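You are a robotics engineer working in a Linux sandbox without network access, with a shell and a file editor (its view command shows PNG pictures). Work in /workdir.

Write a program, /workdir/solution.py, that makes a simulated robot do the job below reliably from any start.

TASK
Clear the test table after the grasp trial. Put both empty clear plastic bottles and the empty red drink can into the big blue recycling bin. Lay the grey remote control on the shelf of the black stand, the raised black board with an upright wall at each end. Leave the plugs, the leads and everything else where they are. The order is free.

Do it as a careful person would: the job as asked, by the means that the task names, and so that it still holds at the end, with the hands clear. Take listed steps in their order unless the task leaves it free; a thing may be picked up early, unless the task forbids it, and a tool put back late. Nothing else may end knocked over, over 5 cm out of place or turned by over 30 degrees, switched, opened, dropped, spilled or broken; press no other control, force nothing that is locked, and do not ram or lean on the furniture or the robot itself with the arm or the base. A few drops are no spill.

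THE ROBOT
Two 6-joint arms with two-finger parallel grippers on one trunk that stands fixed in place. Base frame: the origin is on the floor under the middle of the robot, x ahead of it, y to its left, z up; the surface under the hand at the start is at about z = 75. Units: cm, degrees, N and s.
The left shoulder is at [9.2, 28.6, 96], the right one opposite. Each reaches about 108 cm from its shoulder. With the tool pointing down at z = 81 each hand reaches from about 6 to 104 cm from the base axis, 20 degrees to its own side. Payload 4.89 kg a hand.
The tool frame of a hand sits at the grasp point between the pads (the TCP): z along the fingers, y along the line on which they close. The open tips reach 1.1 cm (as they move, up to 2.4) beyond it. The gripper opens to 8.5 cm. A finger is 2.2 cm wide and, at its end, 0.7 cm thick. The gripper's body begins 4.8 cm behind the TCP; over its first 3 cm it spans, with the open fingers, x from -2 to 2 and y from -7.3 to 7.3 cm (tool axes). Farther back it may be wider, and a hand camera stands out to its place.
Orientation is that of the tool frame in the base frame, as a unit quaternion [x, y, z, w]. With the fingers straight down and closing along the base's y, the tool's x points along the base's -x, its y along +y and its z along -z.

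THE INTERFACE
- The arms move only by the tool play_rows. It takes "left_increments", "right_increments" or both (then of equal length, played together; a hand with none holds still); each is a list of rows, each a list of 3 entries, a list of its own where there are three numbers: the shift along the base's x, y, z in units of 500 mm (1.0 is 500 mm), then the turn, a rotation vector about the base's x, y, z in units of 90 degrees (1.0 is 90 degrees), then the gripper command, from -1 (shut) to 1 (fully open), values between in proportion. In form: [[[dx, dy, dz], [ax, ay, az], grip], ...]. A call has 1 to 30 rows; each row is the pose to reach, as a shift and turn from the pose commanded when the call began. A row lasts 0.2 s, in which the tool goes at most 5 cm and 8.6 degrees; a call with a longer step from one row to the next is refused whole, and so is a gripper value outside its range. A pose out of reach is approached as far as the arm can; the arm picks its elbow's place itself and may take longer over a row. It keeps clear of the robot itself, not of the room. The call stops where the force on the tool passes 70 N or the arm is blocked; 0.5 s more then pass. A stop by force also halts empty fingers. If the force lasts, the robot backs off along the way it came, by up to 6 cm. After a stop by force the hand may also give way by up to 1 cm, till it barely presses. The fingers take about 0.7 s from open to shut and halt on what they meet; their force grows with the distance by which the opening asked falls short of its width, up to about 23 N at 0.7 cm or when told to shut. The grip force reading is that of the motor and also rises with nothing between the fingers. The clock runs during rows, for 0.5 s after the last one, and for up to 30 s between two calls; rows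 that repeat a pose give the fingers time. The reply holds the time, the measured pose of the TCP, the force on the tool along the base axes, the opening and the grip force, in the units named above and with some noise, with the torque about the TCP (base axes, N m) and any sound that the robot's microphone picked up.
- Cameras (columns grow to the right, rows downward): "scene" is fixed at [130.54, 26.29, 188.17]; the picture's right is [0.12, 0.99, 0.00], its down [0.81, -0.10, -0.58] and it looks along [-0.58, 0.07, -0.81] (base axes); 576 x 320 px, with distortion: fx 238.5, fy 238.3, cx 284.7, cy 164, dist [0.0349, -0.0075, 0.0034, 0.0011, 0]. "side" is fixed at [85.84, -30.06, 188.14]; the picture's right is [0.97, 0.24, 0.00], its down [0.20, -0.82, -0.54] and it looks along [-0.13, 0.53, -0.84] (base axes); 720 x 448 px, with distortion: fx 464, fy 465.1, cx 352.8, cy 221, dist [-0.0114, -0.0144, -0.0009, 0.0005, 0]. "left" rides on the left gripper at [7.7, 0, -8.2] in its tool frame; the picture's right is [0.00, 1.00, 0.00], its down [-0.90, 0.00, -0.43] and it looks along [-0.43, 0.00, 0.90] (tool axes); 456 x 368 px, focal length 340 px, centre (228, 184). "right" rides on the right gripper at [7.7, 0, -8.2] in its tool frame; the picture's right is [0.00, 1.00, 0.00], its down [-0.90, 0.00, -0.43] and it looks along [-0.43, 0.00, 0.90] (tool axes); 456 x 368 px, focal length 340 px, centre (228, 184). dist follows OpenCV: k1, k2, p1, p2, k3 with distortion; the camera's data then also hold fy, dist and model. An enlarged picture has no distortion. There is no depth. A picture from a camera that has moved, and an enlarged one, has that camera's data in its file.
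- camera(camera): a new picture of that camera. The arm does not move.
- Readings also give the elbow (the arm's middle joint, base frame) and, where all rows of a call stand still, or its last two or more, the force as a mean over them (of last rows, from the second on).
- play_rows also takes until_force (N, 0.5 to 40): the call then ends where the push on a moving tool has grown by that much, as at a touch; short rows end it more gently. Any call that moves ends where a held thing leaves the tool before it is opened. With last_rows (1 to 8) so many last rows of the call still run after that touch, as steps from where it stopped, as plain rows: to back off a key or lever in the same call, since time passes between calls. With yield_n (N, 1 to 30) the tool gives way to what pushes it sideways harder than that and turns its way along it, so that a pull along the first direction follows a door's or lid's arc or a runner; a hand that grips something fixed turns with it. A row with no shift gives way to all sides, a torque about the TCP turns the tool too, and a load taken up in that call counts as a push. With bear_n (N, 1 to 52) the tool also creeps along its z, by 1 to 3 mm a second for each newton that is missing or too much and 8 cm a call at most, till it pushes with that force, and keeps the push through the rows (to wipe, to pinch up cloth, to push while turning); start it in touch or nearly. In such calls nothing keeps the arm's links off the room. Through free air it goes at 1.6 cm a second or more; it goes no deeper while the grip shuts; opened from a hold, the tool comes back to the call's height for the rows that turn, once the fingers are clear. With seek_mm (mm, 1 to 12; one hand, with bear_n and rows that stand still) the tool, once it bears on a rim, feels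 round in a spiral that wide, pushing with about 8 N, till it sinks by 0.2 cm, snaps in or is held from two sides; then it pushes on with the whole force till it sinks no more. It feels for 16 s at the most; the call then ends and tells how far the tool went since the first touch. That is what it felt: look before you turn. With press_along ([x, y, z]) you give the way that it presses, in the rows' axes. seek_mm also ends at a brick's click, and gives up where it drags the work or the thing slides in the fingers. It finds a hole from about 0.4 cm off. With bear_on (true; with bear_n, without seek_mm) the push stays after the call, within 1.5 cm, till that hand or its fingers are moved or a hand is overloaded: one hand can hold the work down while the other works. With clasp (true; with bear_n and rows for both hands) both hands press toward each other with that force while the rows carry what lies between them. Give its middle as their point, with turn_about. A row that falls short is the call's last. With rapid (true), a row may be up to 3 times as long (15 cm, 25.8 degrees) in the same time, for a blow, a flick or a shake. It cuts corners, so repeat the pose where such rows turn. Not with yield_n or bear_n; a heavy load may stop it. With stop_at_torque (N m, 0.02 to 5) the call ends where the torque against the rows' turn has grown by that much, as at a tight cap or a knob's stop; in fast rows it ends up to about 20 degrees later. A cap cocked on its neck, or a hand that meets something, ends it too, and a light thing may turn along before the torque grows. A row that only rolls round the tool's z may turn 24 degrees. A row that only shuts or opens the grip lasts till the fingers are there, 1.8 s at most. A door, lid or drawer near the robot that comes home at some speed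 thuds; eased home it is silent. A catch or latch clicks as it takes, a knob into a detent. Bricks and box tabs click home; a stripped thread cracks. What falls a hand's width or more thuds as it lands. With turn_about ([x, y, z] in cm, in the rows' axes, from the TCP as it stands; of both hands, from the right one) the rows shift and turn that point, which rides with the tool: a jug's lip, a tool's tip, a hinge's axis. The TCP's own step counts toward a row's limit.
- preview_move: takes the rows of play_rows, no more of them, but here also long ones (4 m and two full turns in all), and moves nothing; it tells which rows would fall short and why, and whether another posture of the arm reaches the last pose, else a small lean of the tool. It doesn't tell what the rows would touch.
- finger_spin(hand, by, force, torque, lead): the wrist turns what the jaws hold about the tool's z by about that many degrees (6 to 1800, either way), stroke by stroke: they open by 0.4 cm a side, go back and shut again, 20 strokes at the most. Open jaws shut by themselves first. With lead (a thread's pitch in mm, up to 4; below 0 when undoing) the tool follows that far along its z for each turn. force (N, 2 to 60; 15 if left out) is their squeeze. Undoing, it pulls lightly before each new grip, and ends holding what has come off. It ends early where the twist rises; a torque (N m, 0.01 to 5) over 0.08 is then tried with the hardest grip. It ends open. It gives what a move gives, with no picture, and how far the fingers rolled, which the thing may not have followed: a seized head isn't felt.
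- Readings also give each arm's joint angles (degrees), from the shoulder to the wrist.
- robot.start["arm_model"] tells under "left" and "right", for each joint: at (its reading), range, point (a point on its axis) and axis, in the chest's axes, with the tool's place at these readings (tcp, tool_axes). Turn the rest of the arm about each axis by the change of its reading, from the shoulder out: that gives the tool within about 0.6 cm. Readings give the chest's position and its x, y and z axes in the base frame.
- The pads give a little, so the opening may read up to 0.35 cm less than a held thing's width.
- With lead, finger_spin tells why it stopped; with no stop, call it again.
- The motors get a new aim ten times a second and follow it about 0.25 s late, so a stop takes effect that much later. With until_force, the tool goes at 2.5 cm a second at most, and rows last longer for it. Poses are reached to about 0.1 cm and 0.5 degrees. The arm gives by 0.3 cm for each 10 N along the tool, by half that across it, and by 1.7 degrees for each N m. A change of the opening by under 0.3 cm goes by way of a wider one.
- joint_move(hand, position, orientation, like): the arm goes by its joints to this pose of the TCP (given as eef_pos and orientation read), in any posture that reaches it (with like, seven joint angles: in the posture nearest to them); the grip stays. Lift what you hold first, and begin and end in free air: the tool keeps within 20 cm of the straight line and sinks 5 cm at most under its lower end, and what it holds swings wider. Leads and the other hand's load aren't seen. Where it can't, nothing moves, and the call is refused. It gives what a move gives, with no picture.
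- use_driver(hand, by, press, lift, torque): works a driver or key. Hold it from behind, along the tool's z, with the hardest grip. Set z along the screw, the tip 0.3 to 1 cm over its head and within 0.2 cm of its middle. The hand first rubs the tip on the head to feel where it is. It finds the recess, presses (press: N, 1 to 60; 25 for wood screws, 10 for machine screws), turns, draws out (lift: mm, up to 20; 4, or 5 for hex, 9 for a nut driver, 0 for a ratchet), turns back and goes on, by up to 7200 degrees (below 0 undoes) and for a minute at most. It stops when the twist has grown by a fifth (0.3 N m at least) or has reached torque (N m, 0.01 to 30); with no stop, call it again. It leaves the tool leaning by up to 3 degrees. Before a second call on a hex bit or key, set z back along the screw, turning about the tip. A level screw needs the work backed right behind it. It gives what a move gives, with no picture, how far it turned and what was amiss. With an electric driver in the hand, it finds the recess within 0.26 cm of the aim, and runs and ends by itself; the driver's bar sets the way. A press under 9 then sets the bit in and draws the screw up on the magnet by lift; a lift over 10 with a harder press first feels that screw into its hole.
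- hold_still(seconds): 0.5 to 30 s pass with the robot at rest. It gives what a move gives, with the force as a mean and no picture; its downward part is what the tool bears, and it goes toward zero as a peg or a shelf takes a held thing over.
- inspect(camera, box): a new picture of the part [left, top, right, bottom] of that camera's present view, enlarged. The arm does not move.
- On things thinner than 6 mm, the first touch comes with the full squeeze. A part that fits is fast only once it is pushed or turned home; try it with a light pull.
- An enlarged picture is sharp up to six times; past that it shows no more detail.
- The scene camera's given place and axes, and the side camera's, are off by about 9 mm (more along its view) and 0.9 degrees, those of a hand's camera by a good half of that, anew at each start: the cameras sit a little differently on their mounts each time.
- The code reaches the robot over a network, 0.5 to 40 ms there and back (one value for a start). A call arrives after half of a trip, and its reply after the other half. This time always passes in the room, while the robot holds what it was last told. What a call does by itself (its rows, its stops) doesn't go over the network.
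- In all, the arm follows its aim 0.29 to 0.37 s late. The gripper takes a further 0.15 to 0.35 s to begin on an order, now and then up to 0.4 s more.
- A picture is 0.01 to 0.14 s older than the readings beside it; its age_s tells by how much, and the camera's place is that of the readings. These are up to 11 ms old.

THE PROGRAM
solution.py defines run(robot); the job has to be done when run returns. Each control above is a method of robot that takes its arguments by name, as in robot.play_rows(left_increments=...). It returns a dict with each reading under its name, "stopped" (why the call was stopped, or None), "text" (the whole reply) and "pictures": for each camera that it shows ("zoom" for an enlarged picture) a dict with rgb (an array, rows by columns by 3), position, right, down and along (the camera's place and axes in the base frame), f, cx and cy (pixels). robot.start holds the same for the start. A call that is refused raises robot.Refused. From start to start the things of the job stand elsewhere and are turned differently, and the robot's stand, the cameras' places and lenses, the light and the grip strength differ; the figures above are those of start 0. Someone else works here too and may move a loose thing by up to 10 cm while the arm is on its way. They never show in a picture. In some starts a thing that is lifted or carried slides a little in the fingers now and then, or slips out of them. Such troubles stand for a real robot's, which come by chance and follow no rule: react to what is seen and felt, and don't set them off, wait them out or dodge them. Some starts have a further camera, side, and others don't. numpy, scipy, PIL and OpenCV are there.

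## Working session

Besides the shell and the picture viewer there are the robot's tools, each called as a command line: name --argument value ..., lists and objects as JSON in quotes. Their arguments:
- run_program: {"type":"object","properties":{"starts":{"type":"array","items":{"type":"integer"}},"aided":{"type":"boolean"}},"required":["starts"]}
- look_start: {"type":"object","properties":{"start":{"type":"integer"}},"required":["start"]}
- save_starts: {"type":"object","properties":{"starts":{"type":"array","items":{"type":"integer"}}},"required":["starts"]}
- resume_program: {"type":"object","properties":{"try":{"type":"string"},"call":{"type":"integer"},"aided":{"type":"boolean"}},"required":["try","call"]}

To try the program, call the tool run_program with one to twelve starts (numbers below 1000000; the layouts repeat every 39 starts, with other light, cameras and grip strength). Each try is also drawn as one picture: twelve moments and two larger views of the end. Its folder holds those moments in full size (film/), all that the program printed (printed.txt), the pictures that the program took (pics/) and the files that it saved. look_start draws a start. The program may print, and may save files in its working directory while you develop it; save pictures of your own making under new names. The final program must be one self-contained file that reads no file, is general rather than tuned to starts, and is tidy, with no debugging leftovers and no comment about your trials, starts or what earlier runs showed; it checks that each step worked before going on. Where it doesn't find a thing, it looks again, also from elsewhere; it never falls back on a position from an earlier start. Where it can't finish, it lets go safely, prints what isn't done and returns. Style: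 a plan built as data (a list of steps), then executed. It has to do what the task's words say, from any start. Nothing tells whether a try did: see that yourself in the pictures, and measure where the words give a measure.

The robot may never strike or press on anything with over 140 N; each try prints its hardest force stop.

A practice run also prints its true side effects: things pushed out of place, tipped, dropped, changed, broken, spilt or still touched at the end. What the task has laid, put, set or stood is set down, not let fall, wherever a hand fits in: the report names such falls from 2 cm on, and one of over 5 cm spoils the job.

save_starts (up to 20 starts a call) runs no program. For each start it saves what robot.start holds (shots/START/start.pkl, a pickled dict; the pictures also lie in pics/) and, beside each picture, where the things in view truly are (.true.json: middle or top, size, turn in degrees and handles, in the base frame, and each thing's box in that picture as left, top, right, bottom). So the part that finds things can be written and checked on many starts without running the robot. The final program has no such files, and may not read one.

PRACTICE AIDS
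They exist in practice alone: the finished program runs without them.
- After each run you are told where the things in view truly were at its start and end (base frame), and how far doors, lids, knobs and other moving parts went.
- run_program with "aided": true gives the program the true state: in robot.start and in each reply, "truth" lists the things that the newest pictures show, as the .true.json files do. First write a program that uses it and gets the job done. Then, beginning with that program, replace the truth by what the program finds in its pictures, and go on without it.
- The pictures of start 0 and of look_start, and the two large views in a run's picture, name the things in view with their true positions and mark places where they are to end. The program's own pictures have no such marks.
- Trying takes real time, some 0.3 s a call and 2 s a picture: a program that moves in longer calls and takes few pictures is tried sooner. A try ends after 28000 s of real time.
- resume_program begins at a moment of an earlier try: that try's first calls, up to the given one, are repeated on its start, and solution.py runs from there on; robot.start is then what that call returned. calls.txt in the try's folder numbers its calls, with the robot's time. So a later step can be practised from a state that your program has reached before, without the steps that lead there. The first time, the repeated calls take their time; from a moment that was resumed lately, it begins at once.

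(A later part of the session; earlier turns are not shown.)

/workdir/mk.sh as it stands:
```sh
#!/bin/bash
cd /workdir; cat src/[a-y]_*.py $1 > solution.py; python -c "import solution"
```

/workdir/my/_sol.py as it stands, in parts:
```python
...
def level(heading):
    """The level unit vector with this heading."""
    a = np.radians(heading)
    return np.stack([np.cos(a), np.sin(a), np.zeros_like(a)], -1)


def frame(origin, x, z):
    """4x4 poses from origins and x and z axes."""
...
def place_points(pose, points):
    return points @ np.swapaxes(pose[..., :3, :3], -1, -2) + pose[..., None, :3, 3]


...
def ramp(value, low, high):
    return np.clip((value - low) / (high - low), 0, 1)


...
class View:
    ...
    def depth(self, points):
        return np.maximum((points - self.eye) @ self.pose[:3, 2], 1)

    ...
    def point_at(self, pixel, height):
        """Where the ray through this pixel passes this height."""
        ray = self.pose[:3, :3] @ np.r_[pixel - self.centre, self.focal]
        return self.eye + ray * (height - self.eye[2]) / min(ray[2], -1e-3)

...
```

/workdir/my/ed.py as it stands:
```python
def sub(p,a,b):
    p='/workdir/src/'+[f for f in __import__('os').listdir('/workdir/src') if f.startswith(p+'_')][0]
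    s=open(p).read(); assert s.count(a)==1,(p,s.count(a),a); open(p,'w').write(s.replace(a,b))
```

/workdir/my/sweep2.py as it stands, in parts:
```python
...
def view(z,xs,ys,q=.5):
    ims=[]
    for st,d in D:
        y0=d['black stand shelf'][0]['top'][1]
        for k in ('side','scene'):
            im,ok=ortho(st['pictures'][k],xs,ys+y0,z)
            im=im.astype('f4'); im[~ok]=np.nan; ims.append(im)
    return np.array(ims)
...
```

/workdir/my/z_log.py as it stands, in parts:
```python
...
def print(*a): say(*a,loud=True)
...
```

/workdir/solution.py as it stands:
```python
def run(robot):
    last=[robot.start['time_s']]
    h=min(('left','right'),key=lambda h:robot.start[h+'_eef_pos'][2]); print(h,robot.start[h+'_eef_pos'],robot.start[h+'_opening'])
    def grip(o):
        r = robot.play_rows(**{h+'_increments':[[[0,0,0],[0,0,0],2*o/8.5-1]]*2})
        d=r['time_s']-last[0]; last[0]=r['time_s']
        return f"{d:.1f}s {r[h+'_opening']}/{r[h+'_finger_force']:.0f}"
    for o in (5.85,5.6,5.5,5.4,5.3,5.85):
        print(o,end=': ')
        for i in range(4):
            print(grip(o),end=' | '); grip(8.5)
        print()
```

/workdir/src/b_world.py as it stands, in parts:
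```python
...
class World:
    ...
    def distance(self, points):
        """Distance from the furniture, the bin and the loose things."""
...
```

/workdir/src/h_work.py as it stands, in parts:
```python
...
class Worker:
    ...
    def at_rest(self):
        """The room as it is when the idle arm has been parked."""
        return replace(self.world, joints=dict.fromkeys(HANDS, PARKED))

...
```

```bash
cd /workdir; sed -n '1,34p;80,450p' src/d_grasp.py
```

```text
# ---------------------------------------------------------------- choosing grasps and places

CAP = 9.1    # from a bottle's middle to the middle of its cap
GOOD = 2.0   # the score of a transfer with room to spare


@dataclass
class Grasp:
    """One way to take a thing."""
    held: np.ndarray    # the thing's pose in the tool frame
    width: float        # between the pads when they hold it
    opening: float      # on the way there
    cost: float
    tools: np.ndarray   # the tool poses that give this grasp


@dataclass
class Reach:
    """A straight way in, from a hover pose to the goal, and back."""
    hand: str
    hover: np.ndarray
    goal: np.ndarray
    opening: float
    score: float


def tilted_tool(point, along, tilt, flip):
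    """A tool that closes across the level direction along, its wrist tilted over toward that side."""
    c, s = np.cos(np.radians(tilt)), np.sin(np.radians(tilt))
    return frame(point, flip * (s * Z - c * along), -c * Z - s * along)




def best_reach(world, hand, goals, ways_out, opening, load=None, costs=0.0, enough=1.2):
    """Of the goals with their straight ways out, the one with the most room and the least cost."""
    hovers = shifted(goals, ways_out)
    shares = np.array([0, 0.08, 0.2, 0.35, 0.5, 0.75, 1])
    joints = solve_joints(hand, shifted(goals[:, None], shares[:, None] * (hovers - goals)[:, None, :3, 3]))
    joints[np.abs(np.diff(joints, axis=1)).max((1, 2)) > 45] = np.nan
    costs = costs + np.maximum(22 - joints[..., 2].min(1), 0) / 10 + np.abs(joints[:, 0, 5]) / 400
    for reach in world.shunned:
        if reach.hand == hand:
            costs = np.where(np.abs(joints[:, 0] - solve_joints(hand, reach.goal))[:, :5].max(1) < 15, np.inf, costs)
    order = np.flatnonzero(np.isfinite(costs))
    order, best = order[np.argsort(costs[order])], None
    for first in range(0, len(order), 200):
        some = order[first:first + 200]
        if best and 2 * enough - costs[some[0]] <= best.score:
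            break
        room = np.full(len(some), float(enough))
        for i in range(len(shares)):
            fits = room > 0
            spare = world.clearance(hand, joints[some[fits], i], opening, load)
            room[fits] = np.minimum(room[fits], np.where(spare > 0, spare + 0.3 * shares[i], spare))
        scores = np.where(room > 0, 2 * room - costs[some], -np.inf)
        if scores.max() > (best.score if best else -np.inf):
            i = some[scores.argmax()]
            best = Reach(hand, hovers[i], goals[i], opening, scores.max())
    return best


def has_way(world, reach):
    """Whether the arm has a free way between its parked posture and the hover pose."""
    clearance = partial(world.clearance, reach.hand, opening=reach.opening)
    return bool(find_path(PARKED, solve_joints(reach.hand, reach.hover), clearance, np.random.default_rng(0)))


def reach_to_pick(world, hand, thing, grasp):
    _, across, ahead = grasp.tools[:, :3, :3].transpose(2, 0, 1)
    ways_out = 9 * unit(Z - across[:, 2:] * across - ahead)  # up and back, but never toward one of the pads
    return best_reach(world.without(thing), hand, grasp.tools, ways_out, grasp.opening)


def resting(kind, held, feet, turn):
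    """The poses of a held thing that is set down on these points: the remote flat, the others upright."""
    if kind == "remote":
        return frame(feet + REMOTE_THICKNESS / 2 * Z, level(turn), Z * -np.sign(held[2, 2]))
    up = Z if kind == "bottle" else Z * -np.sign(held[2, 0])
    return frame(feet + OUTLINES[kind][-1, 0] * Z, up, level(turn))


def best_place(world, hand, kind, held, opening, poses, way_out, costs=0.0):
    """The best Reach that brings the held thing to one of these poses. way_out: so far up and so far back."""
    goals = poses @ np.linalg.inv(held)
    load = load_of(kind, shifted(held, 1.5 * goals[0, 2, :3]))  # raised, since it is meant to touch what is under it
    return best_reach(world, hand, goals, way_out[0] * Z - way_out[1] * goals[:, :3, 2], opening, load, costs)


def reach_into_bin(world, hand, kind, held, width, tried=()):
    """Where to stand a bottle or the can in the bin: near the wall, which leaves room for the others."""
    ring, bearing, turn = grid((5.0, 4.2), np.arange(0, 360, 15), np.arange(0, 360, 15))
    feet = np.r_[world.bin, BIN_FLOOR] + ring[:, None] * level(bearing)
    costs = 5.0 - ring
    for thing in filter(world.in_bin, world.things):
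        costs = costs + np.abs(np.linalg.norm((feet - thing.middle)[:, :2], axis=1) - 8.7) / 2
    for point in tried:
        costs = costs + np.maximum(7 - np.linalg.norm((feet - point)[:, :2], axis=1), 0)
    poses, opening, way_out = resting(kind, held, feet, turn), min(width + 2, FULL_OPENING), (BIN_HEIGHT + 3, 0)
    reach = best_place(world, hand, kind, held, opening, poses, way_out, costs)
    if not reach and kind == "can" and any(map(world.in_bin, world.things)):  # the hand has to ease the bottles aside
        reach = best_place(world.outside_bin(), hand, kind, held, opening, poses, way_out, costs)
    return reach


def reach_onto_shelf(world, hand, kind, held, width, tried=()):
    """Where to lay the remote, all of it well inside the shelf's edges."""
    x, y, turn = grid(np.arange(-20, 13, 2.5), np.arange(-10, 11, 2.5), np.arange(0, 360, 12))
    poses = resting(kind, held, np.c_[x, y, np.full(len(x), SHELF_HEIGHT)], turn)
    corners = np.abs(place_points(poses, BALLS[kind][:, :3])).max(1) + 1.05
    border = np.minimum(SHELF_LENGTH / 2 - corners[:, 0], SHELF_WIDTH / 2 - corners[:, 1])
    poses, costs = world.stand @ poses[border > 2], np.maximum(6 - border[border > 2], 0) / 3
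    for point in tried:
        costs = costs + np.maximum(7 - np.linalg.norm(poses[:, :2, 3] - point[:2], axis=1), 0)
    return best_place(world, hand, kind, held, FULL_OPENING, poses, (5, 3), costs)


def reach_onto_table(world, hand, kind, held, width, spot, tried=()):
    """How to set a thing down on this spot of the table."""
    poses = resting(kind, held, np.r_[spot, TABLE], np.arange(0, 360, 10.0))
    return best_place(world, hand, kind, held, FULL_OPENING, poses, (5, 6))


def reach_to_lay(world, hand, kind, held, width, spot, tried=()):
    """How to lay a bottle or the can on its side on this spot of the table."""
    poses = frame(np.r_[spot, TABLE + OUTLINES[kind][:, 1].max()], level(np.arange(0, 360, 10.0)), Z)
    return best_place(world, hand, kind, held, FULL_OPENING, poses, (5, 3))


DESTINATIONS = {"bottle": reach_into_bin, "can": reach_into_bin, "remote": reach_onto_shelf}


@dataclass
class Transfer:
    """Taking a thing and setting it down."""
    grasp: Grasp
    pick: Reach
    place: Reach
    destination: callable  # finds the place anew when something has changed

    @property
    def score(self):
        return self.pick.score - self.grasp.cost + self.place.score


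def plan_picks(world, thing, grasps=grasps_of):
    """The (grasp, reach) pairs with which the thing can be taken, the best first."""
    picks = [(grasp, reach_to_pick(world, hand, thing, grasp)) for grasp in grasps(thing) for hand in HANDS]
    return sorted(((g, p) for g, p in picks if p), key=lambda gp: gp[0].cost - gp[1].score)[:40]


def plan_transfer(world, thing, picks, destination):
    best = None
    for grasp, pick in picks:
        if best and pick.score - grasp.cost + 2.0 <= best.score:
            break
        place = destination(world.without(thing), pick.hand, thing.kind, grasp.held, grasp.width)
        if place and (best is None or Transfer(grasp, pick, place, destination).score > best.score):
            best = Transfer(grasp, pick, place, destination)
    return best


def plan_delivery(world, thing):
    return plan_transfer(world, thing, plan_picks(world, thing), DESTINATIONS[thing.kind])


def bare_spots(world, thing):
    """The bare spots of the table with room for the thing, those on its way to the bin first."""
    spots = place_points(world.stand, BARE_SPOTS)
    spots = spots[world.without(thing).distance(spots + 6 * Z) > (13 if thing.kind == "remote" else 9)]
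    ways = np.linalg.norm(spots - thing.middle, axis=1) + 0.5 * np.linalg.norm(spots[:, :2] - world.bin, axis=1)
    return spots[np.argsort(ways), :2]


def plan_relay(world, thing, picks):
    """A transfer to a bare spot of the table from which the thing is easy to deliver, or None."""
    for spot in bare_spots(world, thing):
        relay = plan_transfer(world, thing, picks[:12], partial(reach_onto_table, spot=spot))
        if relay and relay.score > min(GOOD, picks[0][1].score - picks[0][0].cost + 1):
            onward = plan_delivery(world.without(thing), Thing(thing.kind, relay.place.goal @ relay.grasp.held))
            if onward and onward.score > GOOD:
                return relay
    return None


def plan_rescue(world, thing):
    """A transfer that takes a lying bottle or can in any way at all and lays it on a bare spot, or None."""
    picks = plan_picks(world, thing, awkward_grasps)
    for spot in bare_spots(world, thing):
        rescue = plan_transfer(world, thing, picks[:12], partial(reach_to_lay, spot=spot))
        if rescue and rescue.place.score > GOOD:
            return rescue
    return None


@dataclass
class Swing:
    """A pull with the shut fingertips that swings one end of the remote toward the robot."""
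    pick: Reach
    stroke: np.ndarray
    outcome: np.ndarray  # the remote's likely pose after it


def plan_swing(world, remote, toward):
    """How to hook the far side of the remote near one end and draw that end toward this shoulder."""
    away = np.cross(Z, remote.axis)
    away *= np.sign(away @ (remote.middle - toward))
    turn, tilt, low, along = grid(np.arange(-72, 73, 8), (15, 25, 33, 40, 46), (0.5,), (6.0, 6.7, 7.3))
    lean = level(np.degrees(np.arctan2(-away[1], -away[0])) + turn)
    finger = np.array([(x, y, tip_reach(0) - back) for x in (-1.1, 1.1) for y in (-0.7, 0.7) for back in np.arange(0, 3, 0.1)])
    options = []
    for end, flip, hand in itertools.product((1, -1), (1, -1), HANDS):
        tools = tilted_tool(np.zeros(3), lean, tilt[:, None], flip)
        points = place_points(tools, finger)
        rise = low - points[..., 2].min(1)
        nearest = np.where(points[..., 2] + rise[:, None] < REMOTE_THICKNESS, points @ away, np.inf).min(1)
        sideways = OUTLINES["remote"][:, 1].max() + 0.55 - nearest
        tip = end * along - tip_reach(0) * tools[:, :3, 2] @ remote.axis
        goals = shifted(tools, remote.middle + np.outer(tip, remote.axis) + np.outer(sideways, away)
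                        + np.outer(rise - REMOTE_THICKNESS / 2, Z))
        pivot = remote.middle - 6 * end * remote.axis
        spin = turned(42 * np.cross(away, end * remote.axis))
        outcome = shifted(spin @ shifted(remote.pose, -pivot), pivot)
        stroke = (outcome - remote.pose)[:3] @ (6.5 * end, 0, 0, 1) - 0.55 * away
        costs = abs(turn) / 45 + tilt / 60 + 2 * low + along / 2
        for share in (0.5, 1):
            after = solve_joints(hand, shifted(goals, share * stroke))
            raised = solve_joints(hand, shifted(goals, share * stroke + 6 * Z))
            fits = np.minimum(*(world.without(remote).clearance(hand, q, 0) for q in (after, raised))) > 0.2
            costs = np.where(fits, costs, np.inf)
        ways_out = 7 * unit(Z - 0.3 * tools[:, :3, 2] * (1, 1, 0))
        reach = best_reach(world.without(remote), hand, goals, ways_out, 0, costs=costs)
        if reach:
            gain = np.linalg.norm(remote.middle - toward) - np.linalg.norm(place_points(outcome, np.array([[6.0 * end, 0, 0]])) - toward)
            options.append((reach.score + gain / 2, Swing(reach, stroke, outcome)))
    return max(options, key=lambda option: option[0])[1] if options else None


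@dataclass
class Handover:
    """Turning the remote over: one hand offers it in free air, and the other takes it from the side of its buttons."""
    grasp: Grasp
    pick: Reach
    offer: Reach
    onward: Transfer


def plan_offer(world, hand, grasp, onward):
    """The Reaches with which this hand offers the remote and the other takes it with the onward grasp, or None."""
    x, y, height = grid((38, 50), range(-36, 37, 12), (22, 32, 42))
    spots = np.c_[x, y, TABLE + height][np.hypot(x - world.bin[0], y - world.bin[1]) > 2 * BIN_RIM]
    turns = Rotation.from_euler("ZYZ", grid(range(0, 360, 30), (50, 90, 130), range(0, 360, 45)).T, degrees=True).as_matrix()
    poses = frame(spots[:, None], turns[..., 0], turns[..., 2]).reshape(-1, 4, 4)
    roles = {hand: grasp, other(hand): onward}
    goals = {name: poses @ np.linalg.inv(role.held) for name, role in roles.items()}
    hovers = {name: shifted(goal, -15 * goal[:, :3, 2]) for name, goal in goals.items()}
    joints = {name: solve_joints(name, np.array([goals[name], hovers[name]])) for name in HANDS}
    some = np.flatnonzero(np.all([np.abs(q[1] - q[0]).max(1) < 45 for q in joints.values()], 0))
    (left, radii, _), (right, _, _) = (arm_balls(name, joints[name][0, some]) for name in HANDS)
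    rooms = [world.clearance(name, joints[name][:, some], load=load_of("remote", roles[name].held)).min(0) for name in HANDS]
    room = np.min([*rooms, (ball_distance(left, right, radii) - radii).min(1) - 2 * SELF_MARGIN], 0)
    some, room = some[room > 2], room[room > 2]
    for i in some[np.argsort(poses[some, 2, 3] / 10 - np.minimum(room, 4))[:4]]:
        reaches = [Reach(name, hovers[name][i], goals[name][i], FULL_OPENING, GOOD) for name in roles]
        met = replace(world, joints={name: joints[name][0, i] for name in HANDS})
        if all(has_way(met, reach) for reach in reaches):
            return reaches
    return None


def plan_handover(world, remote, picks):
    """A Handover that begins with one of these picks and ends on the shelf or on a bare spot, or None."""
    rest, face_up = world.without(remote), Thing("remote", np.eye(4))
    onwards = sorted((g for g in grasps_of(face_up) if g.held[2, 2] < -0.85), key=lambda g: g.cost)
    for grasp, pick in picks[:12]:
        held_at = np.linalg.inv(grasp.held)[0, 3]
        for onward in [g for g in onwards if abs(np.linalg.inv(g.held)[0, 3] - held_at) > 5][:4]:
            reaches = plan_offer(rest, pick.hand, grasp, onward)
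            if reaches:
                offered, takes = Thing("remote", reaches[0].goal @ grasp.held), [(onward, reaches[1])]
                transfer = plan_transfer(rest, offered, takes, reach_onto_shelf) or plan_relay(rest, offered, takes)
                if transfer:
                    return Handover(grasp, pick, reaches[0], transfer)
    return None


def best_move(world, thing):
    """A Transfer that delivers the thing, else a move that prepares that, else None."""
    picks = plan_picks(world, thing)
    if thing.face_down:
        handover = plan_handover(world, thing, picks)
        if handover or world.on_shelf(thing):
            return handover
    direct = plan_transfer(world, thing, picks, DESTINATIONS[thing.kind])
    if direct and direct.score > GOOD:
        return direct
    if thing.kind == "remote":
        shoulders = [SHOULDER * mirror for mirror in HANDS.values()]
        toward = min(shoulders, key=lambda s: np.linalg.norm(s - thing.middle))
        swing = plan_swing(world, thing, toward)
        onward = swing and plan_delivery(world.without(thing), Thing("remote", swing.outcome))
        if onward and (not direct or onward.score > direct.score + 1.5):
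            return swing
        if direct:
            return direct
    move = picks and plan_relay(world, thing, picks) or direct
    stuck = not move and world.leeway and thing.kind != "remote" and not thing.standing
    return plan_rescue(world, thing) if stuck else move


def plan_job(world, thing):
    """The best move to whose beginning the arm has a free way, or None."""
    for _ in range(5):
        move = best_move(world, thing)
        if not move or has_way(world, move.pick):
            return move
        world = replace(world, shunned=world.shunned + [move.pick])
    return None


LANE = 32.0  # the bin is carried along the table's near edge, with its middle at this x


def bin_route(start, end):
    """Corners of the bin's way from one spot to another."""
    corners = [start, np.array([LANE, start[1]]), np.array([LANE, end[1]]), end]
    return corners if abs(end[1] - start[1]) > 6 else [start, end]


def plan_bin_move(world, spot):
    """The Reach for pinching the bin's rim and carrying it to this spot, or None."""
    route = bin_route(world.bin, spot)
    stations = np.concatenate([np.linspace(a, b, int(np.linalg.norm(b - a) / 4) + 2) for a, b in zip(route, route[1:])])
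    outside = world.outside_bin()
    ring = np.concatenate([(BIN_FOOT + 0.6 + 2 * h / BIN_HEIGHT) * level(np.arange(0, 360, 10.0)) + (TABLE + h) * Z for h in (1, 10, 26)])
    rooms = [replace(outside, bin=None).distance(ring + np.r_[station, 0]).min() for station in stations]
    if min(rooms) < min(1.0, rooms[0] - 0.1, rooms[-1] - 0.1) or rooms[-1] < 0:
        return None
    bearing, flip = grid(np.arange(0, 360, 15), (1, -1))
    down = unit(-Z - 0.08 * level(bearing))
    tools = frame(np.r_[world.bin, TABLE + BIN_HEIGHT - 0.8] + (BIN_RIM - 0.55) * level(bearing),
                  flip[:, None] * level(bearing + 90), down)
    best = None
    for hand in HANDS:
        moved = [shifted(tools, np.r_[station - world.bin, 0]) for station in stations]
        joints = np.array([solve_joints(hand, poses) for poses in moved + [shifted(moved[-1], 7 * Z)]])
        room = np.min([replace(outside, bin=station).clearance(hand, q, 5)
                       for station, q in zip([*stations, spot], joints)], 0)
        smooth = np.abs(np.diff(joints, axis=0)).max((0, 2)) < 40
        costs = np.where(smooth & (room > 0), np.maximum(1 - room, 0) + np.abs(np.cos(np.radians(bearing))) / 2, np.inf)
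        reach = best_reach(outside, hand, tools, 7 * Z, 5, costs=costs)
        if reach and (best is None or reach.score > best.score):
            best = reach
    return best


def plan_bin_return(world, home):
    """The spot at or just before the bin's own place to which it can be brought back, and the Reach for that."""
    for spot in home - np.outer((0, 1, 2), (1, 0)):
        reach = plan_bin_move(world, spot)
        if reach:
            return spot, reach
    return None


def find_bin_spot(world, thing, home):
    """A spot for the bin that frees the way for this thing and from which it can be brought back, or None."""
    for shift in (26, -26, 34, -34, 18, -18, 44, -44):
        spot = np.array([LANE, world.bin[1] - shift * np.sign(world.bin[1])])
        trial = world.with_bin_at(spot)
        if plan_bin_move(world, spot) and plan_bin_return(replace(trial, things=[]), home) and plan_job(trial, thing):
            return spot
    return None


CAMERA = frame((7.7, 0, -8.2), Y, unit(np.array([-0.4304, 0, 0.9027])))  # in the tool frame: x right, z along its view


def plan_view(world, postures, point, distance, tilt, avoid=()):
    """The hand and the tool pose that show the point from about this distance and tilt, unlike the views to avoid."""
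    far, lean, heading, roll = grid((1, 1.3, 1.7), range(0, 61, 12), range(0, 360, 24), range(0, 360, 30))
    along = np.sin(np.radians(lean))[:, None] * level(heading) - np.cos(np.radians(lean))[:, None] * Z
    right = unit(np.cross(along, level(roll)))
    eyes = point - (distance * far)[:, None] * along
    sights = eyes[:, None] + np.linspace(0.1, 0.9, 16)[:, None] * (point - eyes)[:, None]
    others = replace(world, things=[t for t in world.things if np.linalg.norm(t.middle - point) > 4])
    hidden = (others.distance(sights) < 1.2).any(1)
    costs = np.abs(lean - tilt) + 60 * (far - 1) + 200 * hidden
    costs += sum(30 * (along @ seen[:3, 2] > 0.9) + 30 * (right @ seen[:3, 0] > 0.35) for seen in avoid)
    tools = frame(eyes, right, along) @ np.linalg.inv(CAMERA)
    best, least = None, np.inf
    for hand, posture in postures.items():
        joints = solve_joints(hand, tools)
        total = costs + 0.1 * np.linalg.norm((joints - posture) * SWEEP, axis=1) - 10 * (np.abs(posture - PARKED).max() > 3)
        total += np.maximum(25 - joints[:, 2], 0)
        order = np.argsort(total)[:np.isfinite(total).sum()]
        for some in np.array_split(order, len(order) // 150 + 1):
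            free = some[world.clearance(hand, joints[some]) > 2]
            if len(free):
                if total[free[0]] < least:
                    best, least = (hand, tools[free[0]]), total[free[0]]
                break
    return best
```

```bash
cd /workdir; cat src/e_view.py src/f_find.py src/g_eyes.py
```

```text
# ---------------------------------------------------------------- pictures

def ramp(value, low, high):
    return np.clip((value - low) / (high - low), 0, 1)


def white_of(rgb):
    """The colour of the table, which is the brightest large surface in a picture."""
    pixels = rgb[::3, ::3].reshape(-1, 3).astype(np.float32)
    brightness = pixels.mean(1)
    top = np.percentile(brightness, 92)
    bright = pixels[(brightness > 0.7 * top) & (brightness <= top) & (pixels.max(1) < 252)]
    return np.median(bright / bright.mean(1, keepdims=True), 0) * top


def disc(size):
    return cv2.getStructuringElement(cv2.MORPH_ELLIPSE, [int(size) | 1] * 2)


def colour_maps(rgb, white, scale):
    """How much each pixel looks like the things that matter. scale: pixels in a cm."""
    colours = (cv2.GaussianBlur(rgb.astype(np.float32), (0, 0), 0.7) + 4) / white
    r, g, b = np.moveaxis(colours, -1, 0)
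    high, low = colours.max(-1), colours.min(-1)
    plain = ramp(1 - low / high, 0.3, 0.2)
    lit = cv2.morphologyEx(high, cv2.MORPH_CLOSE, np.ones([int(7.5 * scale) | 1] * 2, np.uint8))
    unlit = cv2.morphologyEx(high, cv2.MORPH_OPEN, np.ones([int(12 * scale) | 1] * 2, np.uint8))
    return {
        "shade": -np.log(low),
        "tint": np.where(high > 0.42, -np.log(low), np.nan),  # clear plastic shows only against something light
        "dark": ramp(high, 0.9, 0.2),
        "black": ramp(high, 0.7, 0.45),
        "grey": plain * ramp(high / lit, 0.86, 0.74) * ramp(high, 0.25, 0.33),
        "pale": plain * ramp(high / unlit, 1.3, 1.7),
        "blue": ramp(1 - np.maximum(r, g) / b, 0.08, 0.2) * ramp(high, 0.1, 0.16),
        "label": ramp(1 - r / np.minimum(g, b), 0.06, 0.2) * ramp(g / b, 0.6, 0.72) * ramp(high, 0.3, 0.4),
        "red": ramp(1 - np.maximum(g, b) / r, 0.06, 0.2) * ramp((g - b) / np.maximum(r - b, 0.01), 0.55, 0.4) * ramp(high, 0.12, 0.18),
    }


class View:
    """A picture with its camera's pose. Pixels that are covered up count as unknown."""

    def __init__(self, picture, white, mount=np.eye(4)):
        self.pose = frame(picture["position"], unit(np.array(picture["right"])), unit(np.array(picture["along"]))) @ mount
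        self.eye, self.focal = self.pose[:3, 3], picture["f"]
        self.centre = np.array([picture["cx"], picture["cy"]]) - 0.5
        self.scale = self.focal / np.clip(self.depth(self.point_at(self.centre, TABLE + 3)), 15, 250)
        self.maps = colour_maps(picture["rgb"], white, self.scale)

    def depth(self, points):
        return np.maximum((points - self.eye) @ self.pose[:3, 2], 1)

    def project(self, points):
        return self.centre + self.focal * (points - self.eye) @ self.pose[:3, :2] / self.depth(points)[..., None]

    def point_at(self, pixel, height):
        """Where the ray through this pixel passes this height."""
        ray = self.pose[:3, :3] @ np.r_[pixel - self.centre, self.focal]
        return self.eye + ray * (height - self.eye[2]) / min(ray[2], -1e-3)

    def sample(self, colour, pixels):
        pixels = pixels.astype(np.float32)
        values = cv2.remap(self.maps[colour], pixels.reshape(1, -1, 2), None, cv2.INTER_LINEAR, borderValue=np.nan)
        return values.reshape(pixels.shape[:-1])

    def hull(self, points):
        """The closed outline of a convex set of points."""
        corners = cv2.convexHull(self.project(points).astype(np.float32))[:, 0]
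        return np.vstack([corners, corners[:1]])

    def cover(self, solids):
        """Marks what lies behind these convex sets of points as unknown."""
        mask = np.zeros(self.maps["shade"].shape, np.uint8)
        for points in solids:
            if self.depth(points).min() > 1:
                cv2.fillConvexPoly(mask, np.round(self.hull(points)).astype(np.int32), 1)
        for values in self.maps.values():
            values[mask > 0] = np.nan

    def contrast(self, outline, colour, full, gaps):
        """For points all along an outline: how much more of the colour lies inside than outside."""
        lengths = np.r_[0, np.cumsum(np.linalg.norm(np.diff(outline, axis=0), axis=1))]
        stations = np.linspace(0, lengths[-1], 161)
        line = np.stack([np.interp(stations, lengths, outline[:, i]) for i in (0, 1)], 1)
        outward = unit(np.diff(line, axis=0))[:, ::-1] * (1, -1) * np.sign(cv2.contourArea(outline.astype(np.float32), True))
        steps = np.multiply.outer(np.outer((-1, 1), gaps), outward)
        inside, outside = self.sample(colour, (line[1:] + line[:-1]) / 2 + steps)
        return np.clip((inside - outside) / full, -1, 1)


def solid(outline, sides=32):
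    """Points on the surface that an outline of (x, radius) pairs sweeps around the x axis."""
    around = level(np.arange(sides) * 360 / sides)[:, [2, 0, 1]]
    return np.concatenate([x * X + radius * around for x, radius in outline])


# The edge of an open finger's pad as its hand's camera sees it: x, y and z in the tool frame.
PAD_EDGE = np.array([(1.0, 4.85, 0.93), (1.0, 4.25, 0.93), (0.7, 4.25, 1.1), (-0.7, 4.25, 1.1), (-0.98, 4.25, 0.98),
                     (-1.1, 4.25, 0.7), (-1.1, 4.25, -0.8)])


def search_simplex(score, start, steps):
    """The values near start with the best score."""
    simplex = start + np.vstack([np.zeros(len(start)), np.diag(steps)])
    options = {"initial_simplex": simplex, "xatol": 0.02, "fatol": 0.002, "maxfev": 200}
    return minimize(lambda values: -score(values), start, method="Nelder-Mead", options=options).x


def find_mount(pictures, white):
    """How a hand's camera is shifted on its mount, judged by where its pictures show the open fingers."""
    camera = dict(pictures[0], position=CAMERA[:3, 3], right=CAMERA[:3, 0], along=CAMERA[:3, 2])
    view = View(dict(camera, rgb=np.max([picture["rgb"] for picture in pictures], 0)), white)

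    def score(shift, gaps):
        outlines = [view.project(PAD_EDGE * mirror - shift) for mirror in HANDS.values()]
        return np.nan_to_num([view.contrast(outline, "dark", 0.8, gaps) for outline in outlines]).mean()

    shifts = grid(*[np.arange(-1.2, 1.3, 0.3)] * 3).T
    shift = max(shifts, key=partial(score, gaps=(4, 8, 12)))
    for gaps in ((2, 4, 8), (1, 2)):
        shift = search_simplex(partial(score, gaps=gaps), shift, [0.1] * 3)
    return shifted(np.eye(4), shift @ CAMERA[:3, :3]), score(shift, (2, 3))


# ---------------------------------------------------------------- finding things in pictures

SOLIDS = {
    "bottle": solid(OUTLINES["bottle"][:5], 24),
    "can": solid(OUTLINES["can"], 24),
    "remote": np.array([(x, side * y, z) for x, y in OUTLINES["remote"] for side in (-1, 1) for z in (-0.6, 0.75)]),
    "bin": solid([(0, BIN_FOOT), (BIN_HEIGHT - 0.8, BIN_RIM), (BIN_HEIGHT, BIN_RIM - 0.1)], 48),
}
# The coloured part of a wall, as (x, radius) pairs. The bottles' labels sit at two heights; a can may be either way up.
BANDS = {
    "bottle": np.array([[(-0.85, 3.15), (3.2, 3.15)], [(0.45, 3.15), (4.55, 3.15)]]),
    "can": np.array([[(-4.3, 3.2), (4.5, 3.2), (5.4, 2.8)], [(-5.4, 2.8), (-4.5, 3.2), (4.3, 3.2)]]),
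}
COLOURS = {"bottle": "label", "can": "red", "remote": "grey", "bin": "blue"}
PATCH_AREAS = {"bottle": (3, 70), "can": (10, 200), "remote": (30, 300)}  # square cm
WIDE, NARROW = (0.4, 0.9, 1.6), (0.1, 0.25, 0.5)  # cm to either side of an outline at which colours are compared


def band_outline(view, pose, band):
    """The outline of the visible side of a band."""
    _, y, z = (view.eye - pose[:3, 3]) @ pose[:3, :3]
    spread = np.arccos(min(band[:, 1].max() / np.hypot(y, z), 0.99))
    around = level(np.degrees(np.arctan2(z, y) + np.linspace(-spread, spread, 13)))[:, [2, 0, 1]]
    arcs = np.array([x * X + radius * around for x, radius in band])
    return view.project(place_points(pose, np.vstack([arcs[0], arcs[1:-1, -1], arcs[-1, ::-1], arcs[-2::-1, 0]])))


def cues(view, kind, band, pose, gaps):
    """The contrast along a thing's outlines, in its own colour and in shade."""
    gaps = np.maximum(np.multiply(gaps, view.focal / view.depth(pose[:3, 3])), 1)
    hull = view.hull(place_points(pose, SOLIDS[kind]))
    if kind == "remote":  # darker than the table, lighter than the shelf and the leads
        shade = view.contrast(hull, "shade", 0.35 if pose[2, 3] < TABLE + SHELF_HEIGHT else -0.35, gaps)
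        return [np.maximum(shade, -0.85 * shade)]
    if kind == "bin":
        return [view.contrast(hull, "blue", 1, gaps)]
    shade = abs(view.contrast(hull, "shade", 0.2, gaps)) if kind == "can" else view.contrast(hull, "tint", 0.2, gaps)
    return [view.contrast(band_outline(view, pose, band), COLOURS[kind], 1, gaps), shade]


def agreement(views, kind, band, pose, gaps):
    return sum(np.nansum(cue) / cue.size for view in views for cue in cues(view, kind, band, pose, gaps))


def moved(pose, values):
    """The pose shifted by x and y and, given a third value, turned about the vertical."""
    turn = turned(6 * values[2] * Z) if len(values) > 2 else np.eye(4)
    return shifted(turn @ shifted(pose, -pose[:3, 3]), pose[:3, 3] + (values[0], values[1], 0))


def slide(score, pose, free):
    """Slides (and, with three free values, turns) a pose to where score(pose, gaps) is best."""
    for gaps, step in ((WIDE, 0.8), (NARROW, 0.2)):
        pose = moved(pose, search_simplex(lambda values: score(moved(pose, values), gaps), np.zeros(free), [step] * free))
    return pose


@dataclass
class Sighting:
    thing: Thing
    quality: float  # how well the pictures bear out its colour and its shape together, from 0 to 1
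    cue: float      # the better of the two
    seen: float     # the share of the outlines that is in view


def fit(views, thing):
    """The best Sighting close to this pose of the thing."""
    sightings = []
    for band in BANDS.get(thing.kind, [None]):
        pose = slide(partial(agreement, views, thing.kind, band), thing.pose, 2 if thing.standing else 3)
        values = np.concatenate([cues(view, thing.kind, band, pose, (0.25, 0.6)) for view in views], 1)
        seen = np.isfinite(values).mean((1, 2))
        borne_out = np.maximum(np.nan_to_num(values).mean((1, 2)), 0) / np.maximum(seen, 0.5 / len(views))
        sightings.append(Sighting(Thing(thing.kind, pose), borne_out[0] * borne_out[-1], borne_out.max(), seen.mean()))
    return max(sightings, key=lambda sighting: sighting.quality)


def still_there(view, thing):
    """Whether a view from very near shows the thing where it was measured."""
    sighting = fit([view], thing)
    along, *across = (sighting.thing.middle - thing.middle) @ thing.pose[:3, :3]
    unmoved = abs(along) < 2.2 and np.hypot(*across) < 1 and sighting.thing.axis @ thing.axis > 0.98
    return unmoved and sighting.cue > 0.6 * min(sighting.seen, 0.5)


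def top_shade(view, remote, reach):
    """The shade of the remote's upper side, so far from its middle toward each end, with a pixel for each mm."""
    x, y = np.meshgrid(np.arange(0.05 - reach, reach, 0.1), np.arange(-1.75, 1.8, 0.1))
    points = np.stack([x, y], -1) @ remote.pose[:3, :2].T + remote.middle + REMOTE_THICKNESS / 2 * Z
    return view.sample("shade", view.project(points))


def mottled(view, sighting):
    """Whether what seems to be the remote is too uneven in shade for that."""
    return sighting.thing.kind == "remote" and sighting.seen > 0.5 and np.nanstd(top_shade(view, sighting.thing, 7.5)) > 0.25


def shows_buttons(view, remote):
    """The remote's face has buttons on both sides of its middle; its back is blank on one side at least."""
    shade = top_shade(view, remote, 4)
    detail = cv2.GaussianBlur(shade, (0, 0), 1) - cv2.GaussianBlur(shade, (0, 0), 3)
    return not any(half.std() < 0.02 for half in np.hsplit(detail, 2))


def patches(view, kind, floor):
    """The middles of the patches of this colour that are about as large as on a thing of this kind."""
    mask = (view.maps["pale" if kind == "remote" and floor > TABLE else COLOURS[kind]] > 0.5).astype(np.uint8)
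    mask = cv2.morphologyEx(mask, cv2.MORPH_CLOSE, disc(view.scale * (0.5 if kind == "remote" else 1.2)))
    if kind == "remote":
        mask = cv2.morphologyEx(mask, cv2.MORPH_OPEN, disc(view.scale * 1.8))  # parts it from the leads
    _, _, stats, middles = cv2.connectedComponentsWithStats(mask)
    for pixels, middle in zip(stats[1:, cv2.CC_STAT_AREA], middles[1:]):
        if PATCH_AREAS[kind][0] < pixels * (view.depth(view.point_at(middle, floor + 3)) / view.focal) ** 2 < PATCH_AREAS[kind][1]:
            yield middle


def guesses(view, kind, pixel, floor):
    """The ways in which a thing may lie or stand on this floor, with its colour at this pixel."""
    band = BANDS[kind].mean(0) if kind in BANDS else None
    along, radius = (band[:, 0].mean(), OUTLINES[kind][:, 1].max()) if kind in BANDS else (0, REMOTE_THICKNESS / 2)
    point = view.point_at(pixel, floor + radius)
    lying = [frame(point - (along + slid) * axis, axis, Z) for axis in level(np.arange(0, 360, 15.0)) for slid in (-1.2, 0, 1.2)]
    poses = [max(lying, key=lambda pose: agreement([view], kind, band, pose, WIDE))]
    if kind == "bottle":
        poses.append(frame(poses[0][:3] @ (2 * along, 0, 0, 1), -poses[0][:3, 0], Z))
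    if kind in BANDS:
        point = view.point_at(pixel, floor + OUTLINES[kind][-1, 0] + along)
        poses.append(frame(point + 2.5 * unit((point - view.eye) * (1, 1, 0)) - along * Z, Z, X))
    return [Thing(kind, pose) for pose in poses]


def has_room(world, thing):
    """Whether the thing can be at this place: over the table and not within the furniture."""
    rolls = thing.kind != "remote"  # into the clutter, or into the gap between the table and the robot
    room = World(world.stand, leeway=world.leeway * rolls).distance(thing.middle[None])
    return world.on_table(thing.middle, 3 * rolls) and room > BALLS[thing.kind][0, 3] - 1.1


def sight_things(view, world, kinds):
    """The best Sighting for each patch of colour that may be a thing on the table or on the shelf."""
    for kind, floor in itertools.product(kinds, (TABLE, TABLE + SHELF_HEIGHT)):
        for pixel in patches(view, kind, floor):
            over_shelf = world.over_shelf(view.point_at(pixel, TABLE + SHELF_HEIGHT + 1), 0)
            if over_shelf == (floor > TABLE) and world.on_table(view.point_at(pixel, floor + 3), 4):
                sightings = [fit([view], thing) for thing in guesses(view, kind, pixel, floor)]
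                sightings = [s for s in sightings if has_room(world, s.thing) and not mottled(view, s)]
                if sightings:
                    yield max(sightings, key=lambda sighting: sighting.quality)


def bin_at(spot):
    return Thing("bin", frame(np.r_[spot, TABLE], Z, X))


def sight_bin(views):
    """The best Sighting of the bin, begun from the largest blue patch in each view."""
    sightings = []
    for view in views:
        _, _, stats, middles = cv2.connectedComponentsWithStats((view.maps["blue"] > 0.5).astype(np.uint8))
        for pixel in middles[1:][np.argsort(-stats[1:, cv2.CC_STAT_AREA])[:1]]:
            spots = view.point_at(pixel, TABLE + 0.6 * BIN_HEIGHT)[:2] + grid(*[np.arange(-12, 13, 2)] * 2).T
            spot = max(spots, key=lambda spot: agreement([view], "bin", None, bin_at(spot).pose, (1, 2, 3)))
            sightings.append(fit([view], bin_at(spot)))
    return max(sightings, key=lambda sighting: sighting.quality * sighting.seen, default=None)


def track_bin(view, spot):
    """Where near this spot the view shows the bin, or None, and by how much that place suits better than the spot."""
    def score(place):
        return agreement([view], "bin", None, bin_at(place).pose, (0.7, 1.5, 2.5))

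    best = search_simplex(score, max(spot + grid(*[np.arange(-NUDGE - 2, NUDGE + 3, 2)] * 2).T, key=score), [1, 1])
    return best if score(best) > 0.3 else None, score(best) - score(spot)


def stray_in_bin(view, spot):
    """The place of the largest patch in the bin that is neither the bin's own blue nor covered up, or None."""
    inside = np.zeros(view.maps["blue"].shape, np.uint8)
    opening = np.r_[spot, TABLE + BIN_HEIGHT] + (BIN_RIM - 2) * level(np.arange(0, 360, 10.0))
    cv2.fillConvexPoly(inside, np.round(view.hull(opening)).astype(np.int32), 1)
    mask = cv2.morphologyEx(inside * (view.maps["blue"] < 0.7), cv2.MORPH_OPEN, disc(view.scale))
    _, _, stats, middles = cv2.connectedComponentsWithStats(mask)
    areas = stats[1:, cv2.CC_STAT_AREA] / view.scale ** 2
    if areas.max(initial=0) < 10:
        return None
    offset = view.point_at(middles[1 + areas.argmax()], TABLE + 6)[:2] - spot
    return spot + offset * min(1, 5 / np.linalg.norm(offset))


def stand_faces():
    """The stand's black faces, each as its normal and a grid of points from corner to corner."""
    end, side, outer = SHELF_LENGTH / 2, SHELF_WIDTH / 2, SHELF_LENGTH / 2 + WALL_THICKNESS
    boxes = [(-X, (-outer, -side, 0), (-outer, side, WALL_HEIGHT)), (X, (-end, -side, SHELF_HEIGHT), (-end, side, WALL_HEIGHT)),
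             (Z, (-end, -side, SHELF_HEIGHT), (end, side, SHELF_HEIGHT)), (Y, (-outer, side, 0), (outer, side, SHELF_HEIGHT)),
             (-X, (end, -side, SHELF_HEIGHT), (end, side, WALL_HEIGHT))]
    return [(normal, grid(*[np.unique(np.linspace(a, b, 7)) for a, b in zip(low, high)]).T) for normal, low, high in boxes]


STAND_FACES = stand_faces()


def stand_agreement(views, pose, gaps):
    """How well a stand at this pose explains the black in the views and its edges."""
    total = 0
    for view, (normal, points) in itertools.product(views, STAND_FACES):
        points = place_points(pose, points)
        if (view.eye - points[0]) @ pose[:3, :3] @ normal > 5 and view.depth(points).min() > 5:
            scale, outline = view.focal / view.depth(points).mean(), view.hull(points)
            edges = np.nan_to_num(view.contrast(outline, "black", 1, np.maximum(np.multiply(gaps, scale), 1))).mean()
            inside = view.project(0.85 * points + 0.15 * points.mean(0))
            white = np.nansum(1 - view.sample("black", inside)) / len(inside)
            total += (edges - white) * cv2.arcLength(outline, False) / scale / 100
    return total


def rough_stand(views):
    """The pose anywhere on the table that suits the stand best."""
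    poses = frame(grid(np.arange(76, 120, 4), np.arange(-80, 90, 4), [TABLE]).T, X, Z)
    pose = max(poses, key=lambda pose: stand_agreement(views, pose, (2, 4, 6)))
    return moved(pose, search_simplex(lambda v: stand_agreement(views, moved(pose, v), (1, 2, 3)), np.zeros(3), [2, 2, 0.5]))


def fit_stand(views, rough):
    """The stand's pose near a rough one, and how well it suits the views. It counts as turned only where that is plain."""
    score = partial(stand_agreement, views)
    poses = frame(rough[:3, 3] + grid(np.arange(-7.5, 8, 1.5), np.arange(-7.5, 8, 1.5), [0]).T, X, Z)
    square = slide(score, max(poses, key=partial(score, gaps=(1, 2, 3))), 2)
    askew = slide(score, square, 3)
    pose = askew if score(askew, NARROW) > 1.25 * score(square, NARROW) else square
    return pose, score(pose, WIDE) / len(views)


# ---------------------------------------------------------------- the cameras

CORNERS = unit(grid(*[(-1, 0, 1)] * 3).T)
FINGER = np.array([(x, y, z) for x in (-1.25, 1.25) for y, z in ((-0.1, 0.15), (0.9, 0.15), (-0.1, -5), (3.4, -5))])


def around(centres, radii):
    """For each ball, points that enclose it."""
    return centres[:, None] + (radii[:, None, None] + 1) * CORNERS


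def shell(thing):
    """Points that enclose a thing."""
    balls = BALLS[thing.kind]
    return around(place_points(thing.pose, balls[:, :3]), balls[:, 3]).reshape(-1, 3)


class Eyes:
    """Takes pictures and turns them into Views in which the robot itself is covered up."""

    def __init__(self, robot, body):
        self.robot, self.body = robot, body
        self.albums = {hand: [robot.start["pictures"][hand]] for hand in HANDS}
        self.whites = {"scene": white_of(robot.start["pictures"]["scene"]["rgb"])}
        self.mounts, self.calibrated = {}, set()

    def calibrate(self, hand, picture):
        """Learns the camera's white and its mount from one more picture of the open fingers."""
        album = self.albums[hand]
        album.append(picture)
        self.whites[hand] = white_of(np.vstack([picture["rgb"] for picture in album]))
        self.mounts[hand], quality = find_mount(album, self.whites[hand])
        if len(album) > 2 and quality > 0.88 or len(album) > 15:
            self.calibrated.add(hand)

    def robot_parts(self, but=None):
        parts = []
        for hand in HANDS:
            parts += list(around(*arm_balls(hand, self.body.joints(hand))[:2]))
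            if hand != but:
                balls = hand_balls(self.body.opening(hand))
                parts += list(around(place_points(self.body.pose(hand), balls[:, :3]), balls[:, 3]))
        return parts

    def from_hand(self, hand):
        picture = self.robot.camera(camera=hand)["pictures"][hand]
        if hand not in self.calibrated and self.body.opening(hand) > FULL_OPENING - 0.15:
            self.calibrate(hand, picture)
        view = View(picture, self.whites[hand], self.mounts[hand])
        finger = FINGER + (0, self.body.opening(hand) / 2, tip_reach(self.body.opening(hand)))
        fingers = [place_points(self.body.pose(hand), finger * mirror) for mirror in HANDS.values()]
        view.cover(fingers + self.robot_parts(but=hand))
        return view

    def from_afar(self, point=None, radius=32):
        """The scene camera's view, all of it or enlarged around a point."""
        scene = self.robot.start["pictures"]["scene"]
        size = np.array(scene["rgb"].shape[1::-1])
        box = np.r_[0, 0, size]
        if point is not None:
            x, y, depth = np.array([scene["right"], scene["down"], scene["along"]]) @ (point - scene["position"])
            half = np.minimum(radius * scene["f"] / depth / size[1], 0.5) * size
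            middle = np.clip((scene["cx"], scene["cy"]) + scene["f"] * np.array([x, y]) / depth, half, size - half)
            box = np.r_[middle - half, middle + half]
        picture = self.robot.inspect(camera="scene", box=np.round(box).astype(int).tolist())["pictures"]["zoom"]
        view = View(picture, self.whites["scene"])
        view.cover(self.robot_parts())
        return view
```

```bash
cd /workdir; cp -r src my/src_before_tidy; ./mk.sh; awk 'length>125 {print FILENAME": "FNR": "length}' src/*.py | wc -l; awk 'length>128 {print FILENAME":"FNR": "$0}' src/*.py; python -m pyflakes solution.py 2>&1 | head; python - <<'E'
import re
s=open('/workdir/solution.py').read()
for n in set(re.findall(r'^\s*(?:def|class) (\w+)',s,re.M))|set(re.findall(r'\b([A-Z][A-Z_]+)\b',s)):
    if len(re.findall(r'\b'+n+r'\b',s))<2: print('once:',n)
E
```

```text
12
src/d_grasp.py:281:             gain = np.linalg.norm(remote.middle - toward) - np.linalg.norm(place_points(outcome, np.array([[6.0 * end, 0, 0]])) - toward)
src/d_grasp.py:382:     ring = np.concatenate([(BIN_FOOT + 0.6 + 2 * h / BIN_HEIGHT) * level(np.arange(0, 360, 10.0)) + (TABLE + h) * Z for h in (1, 10, 26)])
src/e_view.py:39:         "red": ramp(1 - np.maximum(g, b) / r, 0.06, 0.2) * ramp((g - b) / np.maximum(r - b, 0.01), 0.55, 0.4) * ramp(high, 0.12, 0.18),
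src/f_find.py:115:         if PATCH_AREAS[kind][0] < pixels * (view.depth(view.point_at(middle, floor + 3)) / view.focal) ** 2 < PATCH_AREAS[kind][1]:
src/f_find.py:124:     lying = [frame(point - (along + slid) * axis, axis, Z) for axis in level(np.arange(0, 360, 15.0)) for slid in (-1.2, 0, 1.2)]
src/h_work.py:9: OVER_NEAR_TABLE = PARKED + np.array([(0, 0, 0, -22, 0, 0), (0, 0, 0, -16, -18, 0), (18, 0, 0, -20, 0, 0), (0, 0, 0, -24, -32, 0)])
src/h_work.py:261:                 reach = attempt < 6 and transfer.destination(self.at_rest(), hand, kind, held, transfer.grasp.width, tried=tried)
python3.13: No module named pyflakes
once: run
once: TCP
once: MORPH_ELLIPSE
once: INTER_LINEAR
once: ZYZ
```

look_start --start 3

```text
time_s: 0.0
left_eef_pos: [36.47, 13.29, 126.39]
left_orientation: [0.0, 1.0, 0.0, 0.0]
left_ft_force: [0.2, -0.3, 0.1]
left_ft_torque: [0.01, 0.0, 0.04]
left_opening: 8.53
left_finger_force: 0.1
left_joint angles: [24.6, -10.1, 0.0, 81.1, 71.1, 90.0, 24.6]
left_elbow: [-1.18, 44.58, 137.82]
right_eef_pos: [35.61, -15.38, 130.96]
right_orientation: [0.0, 1.0, 0.002, 0.0]
right_ft_force: [-0.3, -0.3, -0.8]
right_ft_torque: [-0.01, 0.0, -0.01]
right_opening: 8.52
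right_finger_force: 0.2
right_joint angles: [22.2, -10.4, 0.0, 74.2, 63.8, 89.8, 22.2]
right_elbow: [-1.35, -44.57, 137.91]
chest position: [0.0, 0.01, 96.0]
chest axes: [[1.0, 0.0, 0.0], [0.0, 1.0, 0.0], [0.0, 0.0, 1.0]]
pictures: runs/044_start3/pics/000_scene.png, runs/044_start3/pics/000_right.png, runs/044_start3/pics/000_left.png, runs/044_start3/pics/000_side.png
```

View /workdir/runs/044_start3/pics/000_scene.png

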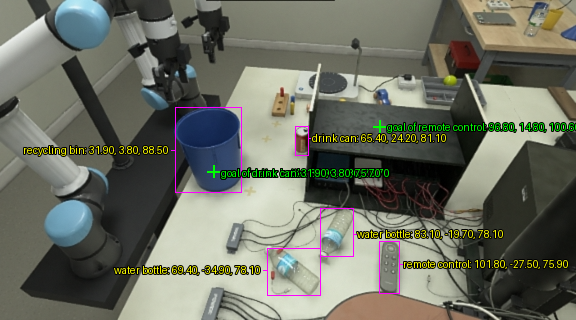

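```bash
cd /workdir; python - <<'E'
import sys; sys.path.insert(0,'my')
from ed import sub
sub('b','# the tall thing beside the turntable','# the post beside the turntable')
sub('d','''            gain = np.linalg.norm(remote.middle - toward) - np.linalg.norm(place_points(outcome, np.array([[6.0 * end, 0, 0]])) - toward)
''','''            gain = np.linalg.norm(remote.middle - toward) - np.linalg.norm(outcome[:3] @ (6 * end, 0, 0, 1) - toward)
''')
sub('d','''    ring = np.concatenate([(BIN_FOOT + 0.6 + 2 * h / BIN_HEIGHT) * level(np.arange(0, 360, 10.0)) + (TABLE + h) * Z for h in (1, 10, 26)])
    rooms = [replace(outside, bin=None).distance(ring + np.r_[station, 0]).min() for station in stations]
''','''    ring = level(np.arange(0, 360, 10.0))
    wall = np.concatenate([(BIN_FOOT + 0.6 + 2 * h / BIN_HEIGHT) * ring + (TABLE + h) * Z for h in (1, 10, 26)])
    rooms = [replace(outside, bin=None).distance(wall + np.r_[station, 0]).min() for station in stations]
''')
sub('e','''        "red": ramp(1 - np.maximum(g, b) / r, 0.06, 0.2) * ramp((g - b) / np.maximum(r - b, 0.01), 0.55, 0.4) * ramp(high, 0.12, 0.18),
''','''        "red": ramp(1 - np.maximum(g, b) / r, 0.06, 0.2) * ramp(yellowness, 0.55, 0.4) * ramp(high, 0.12, 0.18),
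''')
sub('e','''    plain = ramp(1 - low / high, 0.3, 0.2)
''','''    plain, yellowness = ramp(1 - low / high, 0.3, 0.2), (g - b) / np.maximum(r - b, 0.01)
''')
sub('f','''        if PATCH_AREAS[kind][0] < pixels * (view.depth(view.point_at(middle, floor + 3)) / view.focal) ** 2 < PATCH_AREAS[kind][1]:
''','''        area = pixels * (view.depth(view.point_at(middle, floor + 3)) / view.focal) ** 2
        if PATCH_AREAS[kind][0] < area < PATCH_AREAS[kind][1]:
''')
sub('f','''    point = view.point_at(pixel, floor + radius)
    lying = [frame(point - (along + slid) * axis, axis, Z) for axis in level(np.arange(0, 360, 15.0)) for slid in (-1.2, 0, 1.2)]
''','''    point, axes = view.point_at(pixel, floor + radius), level(np.arange(0, 360, 15.0))
    lying = [frame(point - (along + slid) * axis, axis, Z) for axis in axes for slid in (-1.2, 0, 1.2)]
''')
sub('h','''OVER_NEAR_TABLE = PARKED + np.array([(0, 0, 0, -22, 0, 0), (0, 0, 0, -16, -18, 0), (18, 0, 0, -20, 0, 0), (0, 0, 0, -24, -32, 0)])
''','''OVER_NEAR_TABLE = PARKED + np.array([(0, 0, 0, -22, 0, 0), (0, 0, 0, -16, -18, 0), (18, 0, 0, -20, 0, 0),
                                     (0, 0, 0, -24, -32, 0)])
''')
sub('h','''        hand, reach, held, tried = transfer.place.hand, transfer.place, transfer.grasp.held, []
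''','''        hand, reach, grasp, tried = transfer.place.hand, transfer.place, transfer.grasp, []
''')
sub('h','''                reach = attempt < 6 and transfer.destination(self.at_rest(), hand, kind, held, transfer.grasp.width, tried=tried)
''','''                reach = attempt < 6 and transfer.destination(self.at_rest(), hand, kind, grasp.held, grasp.width, tried=tried)
''')
sub('h','tried.append((reach.goal @ held)[:3, 3])','tried.append((reach.goal @ grasp.held)[:3, 3])')
sub('h','''        self.bin_home = None     # where the bin belongs
        self.bin_measured = None  # where it was when last measured from above
        self.scene_error = None  # of its place as the scene camera sees it
        self.loads = {}          # for the hand that holds a thing, that thing's balls
        self.last_seen = None    # where to begin looking for a thing that is gone
        self.doubted = None      # where a thing last seemed to have been moved from
        self.look_alikes = []
''','''        self.bin_home = None      # where the bin belongs
        self.bin_measured = None  # where it was when last measured from above
        self.scene_error = None   # of its place as the scene camera sees it
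        self.loads = {}           # for the hand that holds a thing, that thing's balls
        self.last_seen = None     # where to begin looking for a thing that is gone
        self.doubted = None       # where a thing last seemed to have been moved from
        self.look_alikes = []     # what seemed to be a thing until it was seen from close by
''')
sub('a','''import itertools
from dataclasses''','''"""Clears the test table: the bottles and the can go into the recycling bin, the remote onto the stand's shelf.

The things are found by fitting their shapes to the cameras' pictures. All motions are planned against a model of the
room, and every step is checked by sight or by touch and done again where it did not work. PLAN lists the steps.
"""
import itertools
from dataclasses''')
E
./mk.sh; awk 'length>128 {print FILENAME":"FNR": "$0}' src/*.py; head -c 600 solution.py; cp solution.py my/solution_045.py
```

```text
"""Clears the test table: the bottles and the can go into the recycling bin, the remote onto the stand's shelf.

The things are found by fitting their shapes to the cameras' pictures. All motions are planned against a model of the
room, and every step is checked by sight or by touch and done again where it did not work. PLAN lists the steps.
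"""
import itertools
from dataclasses import dataclass, field, replace
from functools import partial

import cv2
import numpy as np
from scipy.optimize import minimize
from scipy.spatial.transform import Rotation

# ----------------------------------------
```

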